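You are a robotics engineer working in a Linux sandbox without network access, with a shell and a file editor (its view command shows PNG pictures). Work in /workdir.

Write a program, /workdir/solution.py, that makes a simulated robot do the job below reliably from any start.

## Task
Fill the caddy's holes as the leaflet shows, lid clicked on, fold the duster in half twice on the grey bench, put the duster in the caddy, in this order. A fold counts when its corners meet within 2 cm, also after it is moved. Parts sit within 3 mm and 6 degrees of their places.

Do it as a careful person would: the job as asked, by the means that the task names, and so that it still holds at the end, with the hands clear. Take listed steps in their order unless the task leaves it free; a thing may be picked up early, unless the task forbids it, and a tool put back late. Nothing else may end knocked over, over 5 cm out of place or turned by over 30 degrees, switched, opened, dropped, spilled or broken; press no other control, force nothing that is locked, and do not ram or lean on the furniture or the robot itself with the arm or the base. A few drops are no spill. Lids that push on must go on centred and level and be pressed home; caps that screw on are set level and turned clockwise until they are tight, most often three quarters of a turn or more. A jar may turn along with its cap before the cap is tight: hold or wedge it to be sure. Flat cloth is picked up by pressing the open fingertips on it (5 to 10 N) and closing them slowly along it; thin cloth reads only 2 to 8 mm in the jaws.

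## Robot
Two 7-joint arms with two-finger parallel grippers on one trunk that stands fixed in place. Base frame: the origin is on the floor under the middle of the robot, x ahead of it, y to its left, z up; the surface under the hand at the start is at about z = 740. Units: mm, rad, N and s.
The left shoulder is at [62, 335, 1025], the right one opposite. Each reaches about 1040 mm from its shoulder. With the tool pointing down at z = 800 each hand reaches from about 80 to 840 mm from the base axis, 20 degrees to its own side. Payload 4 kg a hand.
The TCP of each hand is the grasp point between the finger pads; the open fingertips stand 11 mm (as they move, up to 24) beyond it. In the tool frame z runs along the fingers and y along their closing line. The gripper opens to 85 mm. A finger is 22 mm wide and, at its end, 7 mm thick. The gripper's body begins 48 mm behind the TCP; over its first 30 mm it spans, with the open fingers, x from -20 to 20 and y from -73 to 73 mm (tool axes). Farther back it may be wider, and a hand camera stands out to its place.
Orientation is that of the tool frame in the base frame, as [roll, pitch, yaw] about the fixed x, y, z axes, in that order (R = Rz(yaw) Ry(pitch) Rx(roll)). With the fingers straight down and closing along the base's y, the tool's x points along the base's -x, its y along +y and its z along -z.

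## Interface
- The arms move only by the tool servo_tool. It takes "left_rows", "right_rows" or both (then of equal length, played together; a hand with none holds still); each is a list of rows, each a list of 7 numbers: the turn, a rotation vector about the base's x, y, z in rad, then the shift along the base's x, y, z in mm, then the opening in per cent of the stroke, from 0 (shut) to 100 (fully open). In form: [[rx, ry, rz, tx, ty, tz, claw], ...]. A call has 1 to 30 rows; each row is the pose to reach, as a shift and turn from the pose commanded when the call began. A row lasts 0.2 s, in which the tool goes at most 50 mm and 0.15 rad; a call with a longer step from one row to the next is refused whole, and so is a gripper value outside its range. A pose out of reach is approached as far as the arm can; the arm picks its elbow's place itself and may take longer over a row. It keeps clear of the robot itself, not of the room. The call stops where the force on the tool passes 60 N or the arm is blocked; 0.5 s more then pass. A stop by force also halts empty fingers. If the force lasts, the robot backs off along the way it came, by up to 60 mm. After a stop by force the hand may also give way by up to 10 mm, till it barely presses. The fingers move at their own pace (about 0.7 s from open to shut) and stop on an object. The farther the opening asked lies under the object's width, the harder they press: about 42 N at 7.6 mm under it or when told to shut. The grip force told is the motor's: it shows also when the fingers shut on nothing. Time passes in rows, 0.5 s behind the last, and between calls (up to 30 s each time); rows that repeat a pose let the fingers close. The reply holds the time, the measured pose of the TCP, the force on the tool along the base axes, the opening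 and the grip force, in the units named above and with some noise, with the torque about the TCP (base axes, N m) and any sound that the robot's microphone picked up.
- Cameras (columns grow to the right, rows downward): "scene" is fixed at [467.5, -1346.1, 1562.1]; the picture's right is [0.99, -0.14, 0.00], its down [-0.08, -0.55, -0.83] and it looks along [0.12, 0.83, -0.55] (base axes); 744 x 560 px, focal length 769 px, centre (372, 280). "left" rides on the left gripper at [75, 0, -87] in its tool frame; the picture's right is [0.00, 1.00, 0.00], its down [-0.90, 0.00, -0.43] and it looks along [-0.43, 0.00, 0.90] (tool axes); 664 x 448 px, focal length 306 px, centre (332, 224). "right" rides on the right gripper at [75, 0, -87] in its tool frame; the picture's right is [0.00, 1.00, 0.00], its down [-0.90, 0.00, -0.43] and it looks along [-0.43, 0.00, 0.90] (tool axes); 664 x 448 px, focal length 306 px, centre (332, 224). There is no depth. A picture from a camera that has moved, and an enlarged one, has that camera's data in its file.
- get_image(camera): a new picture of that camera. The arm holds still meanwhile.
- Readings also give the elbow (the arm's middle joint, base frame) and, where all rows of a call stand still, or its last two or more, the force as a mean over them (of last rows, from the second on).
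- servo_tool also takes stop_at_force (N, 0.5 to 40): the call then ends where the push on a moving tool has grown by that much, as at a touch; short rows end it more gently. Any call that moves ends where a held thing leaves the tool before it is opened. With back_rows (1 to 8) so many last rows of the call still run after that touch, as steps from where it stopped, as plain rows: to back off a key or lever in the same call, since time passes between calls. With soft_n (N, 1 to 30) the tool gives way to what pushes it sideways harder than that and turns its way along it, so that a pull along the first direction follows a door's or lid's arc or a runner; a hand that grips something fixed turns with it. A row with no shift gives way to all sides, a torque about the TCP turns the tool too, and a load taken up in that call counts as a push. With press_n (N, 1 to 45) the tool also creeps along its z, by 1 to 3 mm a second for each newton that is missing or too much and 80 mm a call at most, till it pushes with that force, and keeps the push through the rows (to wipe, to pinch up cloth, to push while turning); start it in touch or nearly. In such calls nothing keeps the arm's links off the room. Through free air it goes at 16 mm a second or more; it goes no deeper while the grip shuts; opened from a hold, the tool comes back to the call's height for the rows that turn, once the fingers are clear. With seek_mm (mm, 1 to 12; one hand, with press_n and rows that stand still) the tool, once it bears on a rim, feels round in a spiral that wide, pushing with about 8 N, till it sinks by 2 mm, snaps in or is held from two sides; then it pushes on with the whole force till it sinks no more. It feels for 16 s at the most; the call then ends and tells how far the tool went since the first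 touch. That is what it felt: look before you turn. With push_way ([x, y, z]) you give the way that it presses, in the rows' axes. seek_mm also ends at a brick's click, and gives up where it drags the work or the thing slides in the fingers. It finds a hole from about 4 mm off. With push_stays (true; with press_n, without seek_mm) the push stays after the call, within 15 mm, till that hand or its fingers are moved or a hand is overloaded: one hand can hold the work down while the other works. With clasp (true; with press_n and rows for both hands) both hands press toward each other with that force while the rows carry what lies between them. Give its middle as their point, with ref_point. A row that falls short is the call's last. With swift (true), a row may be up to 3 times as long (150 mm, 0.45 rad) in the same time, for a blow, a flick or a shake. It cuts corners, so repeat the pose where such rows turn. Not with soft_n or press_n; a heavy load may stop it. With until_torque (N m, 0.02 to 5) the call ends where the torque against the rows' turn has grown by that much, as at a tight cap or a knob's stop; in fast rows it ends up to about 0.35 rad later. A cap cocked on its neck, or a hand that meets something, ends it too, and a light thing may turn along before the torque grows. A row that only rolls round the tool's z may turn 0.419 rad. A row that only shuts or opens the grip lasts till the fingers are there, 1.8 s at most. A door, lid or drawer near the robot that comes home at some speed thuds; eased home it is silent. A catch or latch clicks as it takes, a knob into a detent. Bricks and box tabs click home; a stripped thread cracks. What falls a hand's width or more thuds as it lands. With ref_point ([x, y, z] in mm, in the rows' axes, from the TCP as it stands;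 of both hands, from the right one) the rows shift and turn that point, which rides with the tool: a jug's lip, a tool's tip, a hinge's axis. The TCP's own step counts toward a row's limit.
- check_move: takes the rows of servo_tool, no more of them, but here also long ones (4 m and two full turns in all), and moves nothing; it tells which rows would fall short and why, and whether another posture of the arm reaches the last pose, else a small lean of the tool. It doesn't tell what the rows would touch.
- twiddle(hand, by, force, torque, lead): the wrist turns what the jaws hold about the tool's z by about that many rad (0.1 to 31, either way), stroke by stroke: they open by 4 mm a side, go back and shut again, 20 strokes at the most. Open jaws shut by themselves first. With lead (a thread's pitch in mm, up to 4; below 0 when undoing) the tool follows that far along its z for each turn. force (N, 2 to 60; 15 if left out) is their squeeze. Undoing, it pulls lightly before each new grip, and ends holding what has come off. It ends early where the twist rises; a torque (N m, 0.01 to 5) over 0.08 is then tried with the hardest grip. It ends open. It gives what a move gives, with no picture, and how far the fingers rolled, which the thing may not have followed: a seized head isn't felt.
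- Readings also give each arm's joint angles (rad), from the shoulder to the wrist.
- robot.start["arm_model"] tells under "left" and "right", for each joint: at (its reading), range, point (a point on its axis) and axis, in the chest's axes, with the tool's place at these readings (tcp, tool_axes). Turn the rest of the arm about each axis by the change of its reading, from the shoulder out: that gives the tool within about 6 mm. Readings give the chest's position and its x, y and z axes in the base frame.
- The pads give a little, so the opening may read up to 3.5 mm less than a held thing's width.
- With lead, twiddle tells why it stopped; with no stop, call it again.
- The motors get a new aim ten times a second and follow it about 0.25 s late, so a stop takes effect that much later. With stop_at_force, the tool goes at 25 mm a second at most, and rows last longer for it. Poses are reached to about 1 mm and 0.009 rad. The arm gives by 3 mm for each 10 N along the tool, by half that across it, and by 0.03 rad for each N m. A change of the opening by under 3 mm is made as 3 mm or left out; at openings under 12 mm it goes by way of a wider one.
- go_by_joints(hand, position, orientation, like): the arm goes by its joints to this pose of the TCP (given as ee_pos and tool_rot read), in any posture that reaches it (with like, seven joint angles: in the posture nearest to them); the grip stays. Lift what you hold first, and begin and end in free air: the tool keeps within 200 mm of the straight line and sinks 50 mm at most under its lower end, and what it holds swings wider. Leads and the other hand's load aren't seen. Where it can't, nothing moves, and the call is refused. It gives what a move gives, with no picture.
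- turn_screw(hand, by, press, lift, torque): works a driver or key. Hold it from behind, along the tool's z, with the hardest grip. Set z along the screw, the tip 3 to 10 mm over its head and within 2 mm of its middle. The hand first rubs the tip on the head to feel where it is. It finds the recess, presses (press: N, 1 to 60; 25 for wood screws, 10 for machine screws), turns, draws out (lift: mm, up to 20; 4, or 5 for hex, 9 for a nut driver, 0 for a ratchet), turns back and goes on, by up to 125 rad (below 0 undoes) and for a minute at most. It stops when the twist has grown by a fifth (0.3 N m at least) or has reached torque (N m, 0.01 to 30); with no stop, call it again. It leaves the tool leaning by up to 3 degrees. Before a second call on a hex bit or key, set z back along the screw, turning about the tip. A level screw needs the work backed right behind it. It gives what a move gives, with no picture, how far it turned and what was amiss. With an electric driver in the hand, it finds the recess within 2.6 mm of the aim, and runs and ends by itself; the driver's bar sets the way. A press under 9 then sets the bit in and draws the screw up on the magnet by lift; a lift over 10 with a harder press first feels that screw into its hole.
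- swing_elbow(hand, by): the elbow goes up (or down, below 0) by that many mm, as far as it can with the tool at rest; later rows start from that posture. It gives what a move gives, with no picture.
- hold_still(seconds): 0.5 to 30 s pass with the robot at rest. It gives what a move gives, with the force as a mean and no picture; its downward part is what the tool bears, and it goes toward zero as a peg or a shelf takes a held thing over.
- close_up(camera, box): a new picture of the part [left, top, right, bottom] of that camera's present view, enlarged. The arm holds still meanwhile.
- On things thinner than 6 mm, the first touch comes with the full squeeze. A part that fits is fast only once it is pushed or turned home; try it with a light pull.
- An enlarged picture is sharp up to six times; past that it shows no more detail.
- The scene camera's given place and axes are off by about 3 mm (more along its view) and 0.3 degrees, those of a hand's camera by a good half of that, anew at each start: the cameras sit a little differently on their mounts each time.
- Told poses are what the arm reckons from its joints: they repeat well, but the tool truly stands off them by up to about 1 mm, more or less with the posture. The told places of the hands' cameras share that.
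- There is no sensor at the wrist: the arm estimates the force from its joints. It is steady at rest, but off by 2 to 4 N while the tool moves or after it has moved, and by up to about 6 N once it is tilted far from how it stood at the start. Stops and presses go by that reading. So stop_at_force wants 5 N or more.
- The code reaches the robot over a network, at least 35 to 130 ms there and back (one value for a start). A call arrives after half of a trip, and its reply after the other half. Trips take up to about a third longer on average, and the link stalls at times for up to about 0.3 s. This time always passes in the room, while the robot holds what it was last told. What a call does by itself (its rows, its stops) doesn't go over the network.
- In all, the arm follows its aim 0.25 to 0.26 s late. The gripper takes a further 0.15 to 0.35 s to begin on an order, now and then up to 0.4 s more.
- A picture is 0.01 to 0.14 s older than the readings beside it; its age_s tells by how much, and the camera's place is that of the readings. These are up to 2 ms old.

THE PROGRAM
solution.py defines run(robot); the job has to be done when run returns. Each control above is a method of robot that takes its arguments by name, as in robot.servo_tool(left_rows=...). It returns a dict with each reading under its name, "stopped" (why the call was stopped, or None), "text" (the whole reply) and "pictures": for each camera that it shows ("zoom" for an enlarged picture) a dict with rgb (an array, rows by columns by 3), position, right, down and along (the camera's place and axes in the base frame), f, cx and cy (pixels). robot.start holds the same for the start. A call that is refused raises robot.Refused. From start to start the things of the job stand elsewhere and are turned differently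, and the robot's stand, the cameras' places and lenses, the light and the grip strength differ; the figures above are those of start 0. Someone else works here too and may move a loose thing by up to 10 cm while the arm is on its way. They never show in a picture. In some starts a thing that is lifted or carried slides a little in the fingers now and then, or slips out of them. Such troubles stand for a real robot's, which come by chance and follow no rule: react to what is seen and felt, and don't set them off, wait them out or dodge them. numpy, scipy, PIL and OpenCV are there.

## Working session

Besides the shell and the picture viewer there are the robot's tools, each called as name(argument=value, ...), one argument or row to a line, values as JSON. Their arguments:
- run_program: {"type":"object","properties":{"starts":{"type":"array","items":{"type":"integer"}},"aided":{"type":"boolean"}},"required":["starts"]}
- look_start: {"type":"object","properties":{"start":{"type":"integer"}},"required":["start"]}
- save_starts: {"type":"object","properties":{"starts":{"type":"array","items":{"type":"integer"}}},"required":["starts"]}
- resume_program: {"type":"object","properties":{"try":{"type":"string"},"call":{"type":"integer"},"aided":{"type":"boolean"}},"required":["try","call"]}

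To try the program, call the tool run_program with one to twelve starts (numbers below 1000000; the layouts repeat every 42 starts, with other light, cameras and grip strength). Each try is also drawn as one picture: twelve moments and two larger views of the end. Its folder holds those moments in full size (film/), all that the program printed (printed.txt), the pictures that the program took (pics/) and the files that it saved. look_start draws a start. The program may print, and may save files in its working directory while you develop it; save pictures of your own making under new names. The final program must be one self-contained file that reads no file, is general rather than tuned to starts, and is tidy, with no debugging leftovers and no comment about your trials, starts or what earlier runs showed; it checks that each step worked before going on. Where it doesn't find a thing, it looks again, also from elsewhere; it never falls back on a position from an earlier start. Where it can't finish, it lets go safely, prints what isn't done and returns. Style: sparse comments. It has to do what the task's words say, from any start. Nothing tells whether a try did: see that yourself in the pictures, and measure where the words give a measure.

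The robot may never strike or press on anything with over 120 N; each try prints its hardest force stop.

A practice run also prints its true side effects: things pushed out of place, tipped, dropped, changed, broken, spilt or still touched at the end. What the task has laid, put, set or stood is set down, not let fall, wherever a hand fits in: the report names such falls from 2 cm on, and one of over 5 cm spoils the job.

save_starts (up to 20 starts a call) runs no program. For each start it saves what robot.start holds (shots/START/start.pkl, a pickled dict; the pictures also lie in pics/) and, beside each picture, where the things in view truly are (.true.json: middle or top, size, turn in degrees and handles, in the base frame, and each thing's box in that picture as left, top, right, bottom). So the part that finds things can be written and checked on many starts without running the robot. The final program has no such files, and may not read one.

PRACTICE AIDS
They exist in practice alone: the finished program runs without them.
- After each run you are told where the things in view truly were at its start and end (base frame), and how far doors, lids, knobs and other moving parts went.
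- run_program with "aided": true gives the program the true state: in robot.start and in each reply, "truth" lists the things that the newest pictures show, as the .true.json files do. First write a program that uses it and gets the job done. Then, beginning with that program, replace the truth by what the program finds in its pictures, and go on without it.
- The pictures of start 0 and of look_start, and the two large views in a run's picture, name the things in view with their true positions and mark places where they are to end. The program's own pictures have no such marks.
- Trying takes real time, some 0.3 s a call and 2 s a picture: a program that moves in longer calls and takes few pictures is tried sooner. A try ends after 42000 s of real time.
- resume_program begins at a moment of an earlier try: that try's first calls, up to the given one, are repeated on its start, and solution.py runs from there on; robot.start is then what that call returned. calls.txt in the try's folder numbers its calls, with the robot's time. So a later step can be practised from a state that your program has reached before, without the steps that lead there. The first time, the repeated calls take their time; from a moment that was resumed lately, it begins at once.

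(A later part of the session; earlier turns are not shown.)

run_program(
  starts=[4,5,7,12,23,41],
  aided=true,
)

```text
start 4: the program ran to its end; ended at 403 s after 214 calls; force stops 0; side effects: none; picture: runs/039_start4/film.png
truly, at the start (base frame, mm): wooden caddy middle [634.0, -503.0, 757.0], turned -108.0 degrees; blue polish can middle [481.0, -99.0, 761.0], turned 99.0 degrees; white lime stick middle [486.0, 37.0, 768.0], turned 179.0 degrees; red rouge bar middle [405.0, -40.0, 771.0], turned 70.0 degrees; dabbing brush middle [422.0, -107.0, 781.0], turned 86.0 degrees; can lid middle [472.0, 186.0, 745.0], turned -57.0 degrees; duster middle [658.0, 51.0, 763.0], its own corners [[698.0, 135.0, 741.0], [663.0, 59.0, 741.0], [596.0, -84.0, 741.0], [603.0, 71.0, 749.0]], 19% lying open; grey bench top [725.0, -180.0, 740.0], turned -90.0 degrees; caddy top [674.0, -516.0, 746.0], turned -108.0 degrees; leaflet middle [853.0, -110.0, 873.0], turned -94.0 degrees
truly, at the end (base frame, mm): wooden caddy middle [633.0, -503.0, 757.0], turned -109.0 degrees; blue polish can middle [550.0, -396.0, 767.0], turned 61.0 degrees; white lime stick middle [528.0, -459.0, 774.0], turned -163.0 degrees; red rouge bar middle [512.0, -508.0, 777.0], turned -109.0 degrees; dabbing brush middle [498.0, -553.0, 788.0], turned -64.0 degrees; can lid middle [550.0, -396.0, 786.0], turned -30.0 degrees; duster middle [488.0, -32.0, 757.0], its own corners [[536.0, 132.0, 742.0], [504.0, -100.0, 775.0], [484.0, -69.0, 741.0], [450.0, 29.0, 741.0]], 34% lying open; grey bench top [725.0, -180.0, 740.0], turned -90.0 degrees; caddy top [673.0, -516.0, 746.0], turned -109.0 degrees

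start 5: the program ran to its end; ended at 529 s after 267 calls; force stops 0; side effects: none; picture: runs/039_start5/film.png
truly, at the start (base frame, mm): wooden caddy middle [559.0, -523.0, 757.0], turned 161.0 degrees; blue polish can middle [435.0, -126.0, 761.0], turned 12.0 degrees; white lime stick middle [447.0, -248.0, 768.0], turned 166.0 degrees; red rouge bar middle [406.0, 65.0, 771.0], turned 19.0 degrees; dabbing brush middle [371.0, -206.0, 781.0], turned -175.0 degrees; can lid middle [479.0, -22.0, 745.0], turned -36.0 degrees; duster middle [637.0, 156.0, 760.0], its own corners [[661.0, 252.0, 741.0], [633.0, 172.0, 741.0], [598.0, 20.0, 741.0], [677.0, 135.0, 741.0]], 21% lying open; grey bench top [675.0, -180.0, 740.0], turned -90.0 degrees; caddy top [546.0, -562.0, 746.0], turned 161.0 degrees
truly, at the end (base frame, mm): wooden caddy middle [559.0, -523.0, 757.0], turned 161.0 degrees; blue polish can middle [666.0, -440.0, 767.0], turned 8.0 degrees; white lime stick middle [603.0, -419.0, 774.0], turned 132.0 degrees; red rouge bar middle [555.0, -403.0, 777.0], turned -19.0 degrees; dabbing brush middle [510.0, -388.0, 788.0], turned 149.0 degrees; can lid middle [666.0, -440.0, 786.0], turned -84.0 degrees; duster middle [546.0, 1.0, 743.0], its own corners [[411.0, 154.0, 762.0], [427.0, -149.0, 741.0], [652.0, -163.0, 741.0], [670.0, 144.0, 741.0]], 84% lying open; grey bench top [675.0, -180.0, 740.0], turned -90.0 degrees; caddy top [546.0, -563.0, 746.0], turned 161.0 degrees

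start 7: the program ran to its end; ended at 454 s after 245 calls; force stops 0; side effects: none; picture: runs/039_start7/film.png
truly, at the start (base frame, mm): wooden caddy middle [493.0, -414.0, 757.0], turned -164.0 degrees; blue polish can middle [334.0, 116.0, 761.0], turned 107.0 degrees; white lime stick middle [461.0, -137.0, 768.0], turned -14.0 degrees; red rouge bar middle [380.0, 276.0, 771.0], turned -34.0 degrees; dabbing brush middle [376.0, -99.0, 781.0], turned -1.0 degrees; can lid middle [369.0, 415.0, 745.0], turned 121.0 degrees; duster middle [570.0, 264.0, 757.0], its own corners [[623.0, 346.0, 741.0], [584.0, 273.0, 741.0], [461.0, 146.0, 741.0], [591.0, 267.0, 779.0]], 21% lying open; grey bench top [625.0, -30.0, 740.0], turned -90.0 degrees; caddy top [505.0, -454.0, 746.0], turned -164.0 degrees; leaflet middle [838.0, -156.0, 873.0], turned -81.0 degrees
truly, at the end (base frame, mm): wooden caddy middle [493.0, -414.0, 757.0], turned -163.0 degrees; blue polish can middle [531.0, -284.0, 767.0], turned 1.0 degrees; white lime stick middle [468.0, -304.0, 774.0], turned -29.0 degrees; red rouge bar middle [419.0, -318.0, 777.0], turned -74.0 degrees; dabbing brush middle [374.0, -331.0, 788.0], turned -15.0 degrees; can lid middle [531.0, -284.0, 786.0], turned -89.0 degrees; duster middle [385.0, -65.0, 760.0], its own corners [[393.0, 54.0, 746.0], [358.0, -111.0, 741.0], [301.0, -41.0, 741.0], [329.0, 17.0, 746.0]], 25% lying open; grey bench top [625.0, -30.0, 740.0], turned -90.0 degrees; caddy top [505.0, -454.0, 746.0], turned -163.0 degrees

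start 12: the program ran to its end; ended at 293 s after 162 calls; force stops 0; side effects: none; picture: runs/039_start12/film.png
truly, at the start (base frame, mm): wooden caddy middle [506.0, -410.0, 757.0], turned -80.0 degrees; blue polish can middle [457.0, -204.0, 761.0], turned -56.0 degrees; white lime stick middle [524.0, -107.0, 768.0], turned 125.0 degrees; red rouge bar middle [450.0, 48.0, 771.0], turned 20.0 degrees; dabbing brush middle [466.0, -106.0, 781.0], turned 159.0 degrees; can lid middle [442.0, 174.0, 745.0], turned -17.0 degrees; duster middle [612.0, 96.0, 759.0], its own corners [[605.0, 183.0, 741.0], [619.0, 101.0, 741.0], [616.0, -64.0, 741.0], [657.0, 104.0, 741.0]], 21% lying open; grey bench top [625.0, -180.0, 740.0], turned -90.0 degrees; caddy top [547.0, -403.0, 746.0], turned -80.0 degrees
truly, at the end (base frame, mm): wooden caddy middle [506.0, -410.0, 757.0], turned -80.0 degrees; blue polish can middle [381.0, -357.0, 767.0], turned -77.0 degrees; white lime stick middle [393.0, -421.0, 774.0], turned 14.0 degrees; red rouge bar middle [401.0, -472.0, 777.0], turned -80.0 degrees; dabbing brush middle [409.0, -518.0, 787.0], turned 50.0 degrees; can lid middle [381.0, -357.0, 786.0], turned -159.0 degrees; duster middle [515.0, -7.0, 745.0], its own corners [[382.0, 72.0, 741.0], [658.0, 41.0, 741.0], [646.0, 88.0, 741.0], [354.0, 34.0, 741.0]], 48% lying open; grey bench top [625.0, -180.0, 740.0], turned -90.0 degrees; caddy top [547.0, -403.0, 746.0], turned -80.0 degrees; leaflet middle [858.0, -106.0, 873.0], turned -93.0 degrees

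start 23: the program ran to its end; ended at 582 s after 291 calls; force stops 0; side effects: none; picture: runs/039_start23/film.png
truly, at the start (base frame, mm): wooden caddy middle [579.0, -395.0, 757.0], turned 175.0 degrees; blue polish can middle [425.0, 250.0, 761.0], turned -20.0 degrees; white lime stick middle [438.0, 174.0, 768.0], turned -129.0 degrees; red rouge bar middle [493.0, 386.0, 771.0], turned 82.0 degrees; dabbing brush middle [381.0, -241.0, 781.0], turned 144.0 degrees; can lid middle [485.0, -103.0, 745.0], turned -158.0 degrees; duster middle [598.0, 232.0, 758.0], its own corners [[639.0, 336.0, 741.0], [602.0, 258.0, 741.0], [519.0, 102.0, 741.0], [639.0, 212.0, 752.0]], 23% lying open; grey bench top [675.0, -130.0, 740.0], turned -90.0 degrees; caddy top [575.0, -437.0, 746.0], turned 175.0 degrees
truly, at the end (base frame, mm): wooden caddy middle [579.0, -395.0, 757.0], turned 175.0 degrees; blue polish can middle [664.0, -289.0, 767.0], turned -41.0 degrees; white lime stick middle [598.0, -283.0, 774.0], turned 166.0 degrees; red rouge bar middle [547.0, -278.0, 777.0], turned -6.0 degrees; dabbing brush middle [500.0, -274.0, 788.0], turned 127.0 degrees; can lid middle [664.0, -289.0, 786.0], turned 166.0 degrees; duster middle [403.0, 31.0, 756.0], its own corners [[451.0, -2.0, 741.0], [438.0, 13.0, 748.0], [507.0, -53.0, 745.0], [511.0, 41.0, 741.0]], 24% lying open; grey bench top [675.0, -130.0, 740.0], turned -90.0 degrees; caddy top [576.0, -437.0, 746.0], turned 175.0 degrees

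start 41: the program ran to its end; ended at 343 s after 201 calls; force stops 0; side effects: none; picture: runs/039_start41/film.png
truly, at the start (base frame, mm): wooden caddy middle [613.0, -445.0, 757.0], turned 91.0 degrees; blue polish can middle [463.0, -24.0, 761.0], turned 86.0 degrees; white lime stick middle [643.0, -195.0, 768.0], turned 60.0 degrees; red rouge bar middle [463.0, 125.0, 771.0], turned 129.0 degrees; dabbing brush middle [512.0, 132.0, 781.0], turned -118.0 degrees; can lid middle [591.0, -98.0, 745.0], turned -80.0 degrees; duster middle [650.0, 304.0, 759.0], its own corners [[689.0, 382.0, 741.0], [673.0, 309.0, 741.0], [595.0, 159.0, 744.0], [695.0, 253.0, 741.0]], 22% lying open; grey bench top [725.0, -80.0, 740.0], turned -90.0 degrees; caddy top [571.0, -446.0, 746.0], turned 91.0 degrees
truly, at the end (base frame, mm): wooden caddy middle [613.0, -446.0, 757.0], turned 91.0 degrees; blue polish can middle [727.0, -518.0, 767.0], turned 12.0 degrees; white lime stick middle [726.0, -453.0, 774.0], turned 1.0 degrees; red rouge bar middle [726.0, -401.0, 777.0], turned 1.0 degrees; dabbing brush middle [724.0, -355.0, 787.0], turned 106.0 degrees; can lid middle [727.0, -518.0, 786.0], turned -122.0 degrees; duster middle [590.0, -38.0, 760.0], its own corners [[595.0, 29.0, 741.0], [623.0, -52.0, 765.0], [540.0, -13.0, 772.0], [578.0, -74.0, 741.0]], 17% lying open; grey bench top [725.0, -80.0, 740.0], turned -90.0 degrees; caddy top [571.0, -447.0, 746.0], turned 91.0 degrees
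```

```bash
cd /workdir && python3 dev/folds.py 039; python3 dev/rel.py 039
```

```text
039_start12 =>.19[38,83,94] 
 105 11.1 c0 [0:13,2:36] s303 =>.52[73] 
 125 4.9 c2 [1:14,0:21] s264 half 291 [85,93] =>.46[47,48] box [166 320. ] 0.84 
 159 2.1 c2 [1:99,2:21] TROUBLE dusters corner is not where it should be
039_start23 =>.20[60,86] 
 107 8.9 c0 [0:24,2:33] s258 =>.33[99] 
 126 8.0 c1 [2:43,1:12] s246 =>.67 
 144 3.7 c2 [1:25,0:16] s318 TROUBLE duster is not in jaws =>.23[47,89,91] 
 171 13.5 c0 [1:78,3:44] s195 =>.34[83] 
 191 8.4 c0 [1:51,3:43] s250 =>.38[40] 
 210 5.7 c1 [3:44,0:19] s256 =>.61 
 231 3.7 c2 [2:20,1:19] s290 half 302 [91,92] =>.49[10,18] box [159 316] 0.95 
 262 1.7 c2 [3:138,3:16] s101 half[14,42] 117 [104,77] TROUBLE dusters lower end does not come to lie flat
039_start4 =>.17[61,83] 
 104 10.7 c0 [0:18,2:32] w[5.0,2.3] s235 =>.28 
 123 8.8 c0 [2:46,1:47] s243 =>.54 
 139 7.0 c1 [1:47,0:20] s199 =>.75 
 157 3.3 c2 [0:28,3:21] s273 half 302 [88,92] =>.50[13,18] box [158 316] 0.97 
 186 2.5 c2 [1:140,1:15] s105 TROUBLE dusters lower end does not come to lie flat
039_start41 =>.19[60,74] 
 104 11.2 c0 [2:43,0:38] s238 =>.35 
 123 7.1 c1 [1:22,2:47] w[12.0,3.5] s253 =>.57[97] 
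 141 4.3 c1 [0:22,1:46] s258 =>.81 
 161 3.0 c2 [2:23,3:20] w[1.6,14.4] TROUBLE duster is not in jaws =>.14[55,75,78,89,91] TROUBLE no hand gets at duster =>.14[55,75,78,89,91] TROUBLE no hand gets at duster =>.14[55,75,78,89,91] 
 194 15.3 c0 [1:34,3:25] TROUBLE hands did not reach their places
039_start5 =>.19[57,84] 
 104 10.9 c0 [2:23,0:41] s249 =>.37 
 123 6.1 c1 [1:21,2:32] w[2.0,13.2] TROUBLE duster is not in jaws =>.24[28,44,61,64,73] 
 142 8.9 c1 [2:84,3:57] w[6.0,13.6] s263 =>.39[49] 
 164 9.8 c0 [0:47,2:64] s218 =>.46[64] 
 183 4.5 c2 [3:21,0:23] s265 half 222 [91,91] half 228 [91,103] =>.76 
 218 5.3 c1 [2:12,3:26] s253 =>.78 
 237 2.2 c2 [0:22,1:13] s302
039_start7 =>.18[39,82,93] 
 126 10.4 c0 [0:17,2:45] w[4.7,2.0] s261 =>.31[80,85,90] 
 145 4.9 c1 [2:46,1:21] s260 =>.56 
 163 3.7 c1 [1:44,0:21] w[4.7,2.0] s259 =>.78 
 185 3.6 c2 [3:20,2:21] s262 half 317 [81,79] =>.44[12,19] box [152 318] 0.88 
 213 1.5 c2 [3:134,3:6] s108 TROUBLE dusters lower end does not come to lie flat
12 147 c0 grip[-11 -26 2] laid[4 -20 7] end[16 -26 0] end[38 -31 0] end[38 -28 0] | c1 grip[3 -16 6] laid[-43 -20 7] end[-34 -7 8] end[-47 12 0] end[-47 12 0]
23 249 c1 grip[3 0 8] laid[-6 6 8] end[-8 7 0] end[-7 7 0] end[-7 7 0] | c2 grip[-7 -15 -1] laid[-13 -2 11] end[0 -15 9] end[9 -17 2] end[8 -16 2]
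4 174 c0 grip[-6 -10 -10] laid[-6 -6 15] end[-1 -16 8] end[5 -17 2] end[4 -18 3] | c3 grip[-12 -17 20] laid[-14 -1 18] end[-15 3 14] end[-12 7 0] end[-11 7 0]
7 201 c3 grip[-10 -19 17] laid[-14 -14 34] end[-3 -10 18] end[-6 -7 8] end[-6 -7 8] | c2 grip[0 -15 10] laid[-6 -1 14] end[5 -7 0] end[13 -5 12] end[15 -6 12]
```

```bash
cd /workdir && ls && wc -l src/*.py
```

```text
dev
pics
runs
shots
solution.py
src
start0
tmp
   290 src/a_motion.py
   374 src/b_vision.py
   369 src/c_world.py
   370 src/d_parts.py
    72 src/e_outline.py
   200 src/f_cloth.py
   291 src/g_duster.py
  1966 total
```

```bash
cd /workdir && cat src/f_cloth.py
```

```text
PRESS = {"press_n": 9, "push_way": [0, 0, -1]}
RNG = __import__('random').Random()


def tip_pose(tip, axes, width=2.0):
    """The pose of a hand whose fingertips are at a point."""
    return tip - fingertip(width) * axes[:, 2] + (8 * abs(axes[2, 0]) + (width / 2 + 6) * abs(axes[2, 1])) * UP, axes


def gap(balls, others):
    return float((np.linalg.norm(balls[:, None, :3] - others[:, :3], axis=2) - others[:, 3] - balls[:, 3:]).min())


def posed_arm(hand, pos, axes, width, joints=None):
    joints = plain_posture(hand, pos, axes) if joints is None else joints
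    return np.r_[placed(hand_balls(width), pos, axes), forearm_balls(hand, joints)]


def moved(spot, start, goal):
    """Where a spot (x, y, yaw) gets to as it rides with a frame from start to goal."""
    return at(out_of(goal, into(start, spot)), spot[2] + goal[2] - start[2])


def carrying(hand, spot, height, tilt=0.0):
    """The cost and the pose of the easy way nearest to a tilt to have the fingertips over a spot (x, y, heading)."""
    outward = unit(spot[:2] - SHOULDER[hand][:2])
    poses = [(abs(lean), tip_pose(at(spot, BENCH_Z + height), leaning(spot[2], tilt + lean * outward))) for lean in np.arange(-4, 12) / 10]
    return cheapest([(lean + 2 * strain(hand, *pose) ** 6, pose) for lean, pose in poses])


def splay(spots, hand, more):
    """The lean that keeps a hand off the other one."""
    inward = spots.get(OTHER[hand], spots[hand])[:2] - spots[hand][:2]
    return unit(inward) * max(0.0, 240 - norm(inward)) / 420 + more * unit(unit(inward) - [0, SIDE[hand]])


class Hands:
    """Pinches cloth up, carries it and lets it go. A spot is x, y and the heading of a hand."""

    def __init__(self, place):
        self.place, self.rig = place, place.rig
        self.opening, self.floor = 60.0, 0.0

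    def tip(self, hand):
        return self.rig.pos(hand) + fingertip(self.rig.width(hand)) * self.rig.axes(hand)[:, 2]

    def fault(self, routes, width):
        """By how much the arms would miss their room or their reach on these routes."""
        rig, tracks = self.rig, {hand: [] for hand in routes}
        for legs in zip(*(rig.legs(hand, goals) for hand, goals in routes.items())):
            count = max(2 + int(length / 35 + angle / 0.25) for _, length, angle in legs)
            for hand, (pose, _, _) in zip(routes, legs):
                tracks[hand] += map(pose, np.linspace(0, 1, count)[1:])
        arms, worst = {hand: itertools.repeat(self.place.arm_balls(hand)) for hand in HANDS}, 0.0
        for hand, poses in tracks.items():
            postures = rehearse(hand, rig.joints(hand), poses)
            arms[hand] = [posed_arm(hand, *pose, width, joints) for pose, joints in zip(poses, postures)]
            worst = max(worst, 2 - self.place.clearance(np.concatenate(arms[hand])), 60 * (max(map(joint_strain, postures)) - 1.3))
            worst > 0 and note("FAULT", hand, self.place.clearance(np.concatenate(arms[hand])), max(postures, key=joint_strain), int(np.argmax(list(map(joint_strain, postures)))), len(postures))
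        min(map(gap, arms["left"], arms["right"])) < 12 and note("FAULT gap", min(map(gap, arms["left"], arms["right"])), np.argmin(list(map(gap, arms["left"], arms["right"]))), len(poses))
        return max(worst, 12 - min(map(gap, arms["left"], arms["right"])))

    def approaches(self, poses):
        """Routes for both hands to their poses: straight, or with one hand coming in last from its own side."""
        yield {hand: [pose] for hand, pose in poses.items()}
        for share, late in itertools.product((0.3, 0.7), HANDS):
            pos, axes = poses[late]
            aside = pos + share * (PARK[late][0] - pos)
            swing = wrap(bearing(aside - SHOULDER[late]) - bearing(pos - SHOULDER[late]))
            yield {late: [(aside, turn(swing * UP) @ axes), poses[late]], OTHER[late]: [poses[OTHER[late]]] * 2}

    def go(self, poses, claw):
        """Brings both empty hands to their poses."""
        rig = self.rig
        for allowed in (0, 6):
            for hand in HANDS:
                self.place.straighten(hand, 25 - 3 * allowed)
            routes = next((one for one in self.approaches(poses) if self.fault(one, claw) <= allowed), None)
            if routes:
                rig.follow(routes, dict.fromkeys(HANDS, claw))
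                if all(rig.is_at(hand, *poses[hand]) for hand in HANDS):
                    return
            self.withdraw()
        raise Failed("the hands did not reach their places")

    def withdraw(self):
        """Takes the hands away from each other and parks them."""
        for hand in sorted(HANDS, key=lambda hand: self.fault({hand: [PARK[hand]]}, STROKE)):
            route = {hand: [(0.6 * self.rig.pos(hand) + 0.4 * PARK[hand][0], None)]}
            if self.fault(route, self.rig.width(hand)) <= 8:
                self.rig.follow(route)
            self.place.park(hand)

    def stances(self, hand, spot, heading):
        """The ways to set a hand's fingertips on a spot, as (cost, axes, balls)."""
        found = []
        for pitch in (0, 0.1, -0.1, 0.2, -0.2, 0.4, -0.4, 0.6, -0.6, 0.8):
            pos, axes = tip_pose(at(spot, BENCH_Z), leaning(heading, pitch * way(spot[2])), self.opening)
            effort = max(strain(hand, pos, axes), strain(hand, pos + 70 * UP, axes))
            if effort < 1:
                balls = posed_arm(hand, pos, axes, self.opening)
                room = self.place.clearance(balls)
                balls[-4:, 3] += (15, 28, 35, 35)  # the elbow may sag
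                if room > 4:
                    found.append((1.5 * effort ** 2 + max(2 * pitch, -5 * pitch) + max(0, 15 - room) / 6, axes, balls))
        return found

    def plan(self, spots, ends):
        """The cost and the (spot, axes) of the best pinches at these spots, or half a turn from them, that can be taken to the ends."""
        choices = []
        for hand, spot in spots.items():
            choices.append([])
            for swing in ([0, 0, 0], [0, 0, math.pi]):
                roll = wrap(spot[2] + swing[2] - bearing(spot[:2] - SHOULDER[hand][:2]))
                last = roll + ends[hand][2] - spot[2] - wrap(bearing(ends[hand] - SHOULDER[hand]) - bearing(spot - SHOULDER[hand]))
                stances = self.stances(hand, spot, spot[2] + swing[2]) if abs(last) < 2.3 else []
                later = carrying(hand, ends[hand] + swing, 0)[0] if stances else math.inf
                if later < 2.5:
                    choices[-1] += [(cost + later + 0.2 * (abs(roll) + abs(last)), spot + swing, *rest) for cost, *rest in stances]
        for chosen in sorted(itertools.product(*choices), key=lambda some: sum(option[0] for option in some)):
            if len(chosen) == 1 or gap(chosen[0][3], chosen[1][3]) > 18:
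                return sum(option[0] for option in chosen), {hand: option[1:3] for hand, option in zip(spots, chosen)}
        return math.inf, None

    def over(self, plan, height):
        return {hand: tip_pose(at(spot, BENCH_Z + height), axes, self.opening) for hand, (spot, axes) in plan.items()}

    def stroke(self, shifts, opening, rows, **options):
        """Moves the fingertips evenly along the bench while the jaws go to an opening."""
        rig = self.rig
        rig.play({hand: [(rig.pos(hand) + t * at(shift, 0), rig.axes(hand), rig.claw[hand] + t * (opening - rig.claw[hand]))
                         for t in np.minimum(np.arange(1, rows + 2) / rows, 1)] for hand, shift in shifts.items()}, **options)

    def lift(self, hands, by=70, speed=120):
        self.rig.follow({hand: [(self.rig.pos(hand) + by * UP, None)] for hand in hands}, speed=speed)

    def pinch(self, plan, shifts):
        """Presses the open fingertips on their spots, shuts them along the bench and lifts what they have gathered."""
        rig = self.rig
        for height, speed in ((7, 80), (1, 14)):
            rig.follow({hand: [pose] for hand, pose in self.over(plan, height).items()}, speed=speed)
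        rig.jaws(dict.fromkeys(plan, self.opening), 1, **PRESS)
        self.stroke(shifts, 0, 11, **PRESS)
        for _ in range(2):
            stuck = {hand: rig.width(hand) for hand in plan if rig.width(hand) > 20}
            if stuck:
                rig.claw.update(stuck)
                rig.jaws(dict.fromkeys(stuck, 0), 7, **PRESS)
        before = [rig.width(h) for h in plan]
        self.lift(plan, 40, 60)
        note("pinched", before, [rig.width(h) for h in plan], [round(float(rig.axes(h)[2, 0]), 1) for h in plan])
        self.check_hold(plan)

    def spot(self, hand):
        return at(self.tip(hand), split_axes(self.rig.axes(hand))[0])

    def check_hold(self, hands):
        if min(map(self.rig.width, hands)) < 0.5:
            raise Failed("the duster is not in the jaws")

    def sweep(self, stops, speed=130, **options):
        """Carries the cloth through stops, each a height and the spots of the holding hands."""
        for more in (0, 0.15, 0.3, 0.5):
            routes = {hand: [carrying(hand, spots[hand], height + self.floor, splay(spots, hand, more))[1] for height, spots in stops]
                      for hand in stops[0][1]}
            if self.fault(routes, 2) <= 10 * more:
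                break
        else:
            raise Failed("the arms have no room to carry the duster")
        self.rig.follow(routes, speed=speed, **options)
        self.check_hold(routes)
        if not options and not all(self.rig.is_at(hand, *poses[-1], 12) for hand, poses in routes.items()):
            raise Failed("the hands did not reach their places")

    def pat(self, places):
        """Presses the cloth flat with the shut fingertips at one place after another, each given for the hands that pat."""
        headings = {hand: self.spot(hand)[2] for hand in HANDS}
        self.rig.jaws(dict.fromkeys(places[0], 6))
        stops = [{hand: at(point, headings[hand]) for hand, point in points.items()} for points in places]
        self.sweep([(height, spots) for spots in stops for height in (40, 5, -1, -1, 40)], 110)

    def tension(self):
        return (self.rig.force("left") - self.rig.force("right")) @ unit(self.tip("right") - self.tip("left")) / 2

    def let_go(self, middle):
        """Sets down whatever the hands hold of the duster round a place."""
        rig = self.rig
        shut = [hand for hand in HANDS if rig.claw[hand] < 5]
        full = [hand for hand in shut if rig.width(hand) > 0.5]
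        held = np.mean([self.tip(hand) for hand in full], 0) if full else at(middle, BENCH_Z)
        if held[2] > BENCH_Z + 60:
            for share, height in ((1, 25), (0.6, 60), (0.3, 60), (1, 200)):
                spots = {hand: at(self.tip(hand)[:2] + share * (middle - held[:2]), split_axes(rig.axes(hand))[0]) for hand in shut}
                routes = {hand: [carrying(hand, spots[hand], h)[1] for h in (held[2] - BENCH_Z, height)] for hand in shut}
                if self.fault(routes, 50) <= 8:
                    rig.follow(routes, speed=120)
                    break
        if shut:
            rig.jaws(dict.fromkeys(shut, 50), 3)
        rig.follow({hand: [(at(rig.pos(hand), max(rig.pos(hand)[2], 870)), None)] for hand in HANDS})
```

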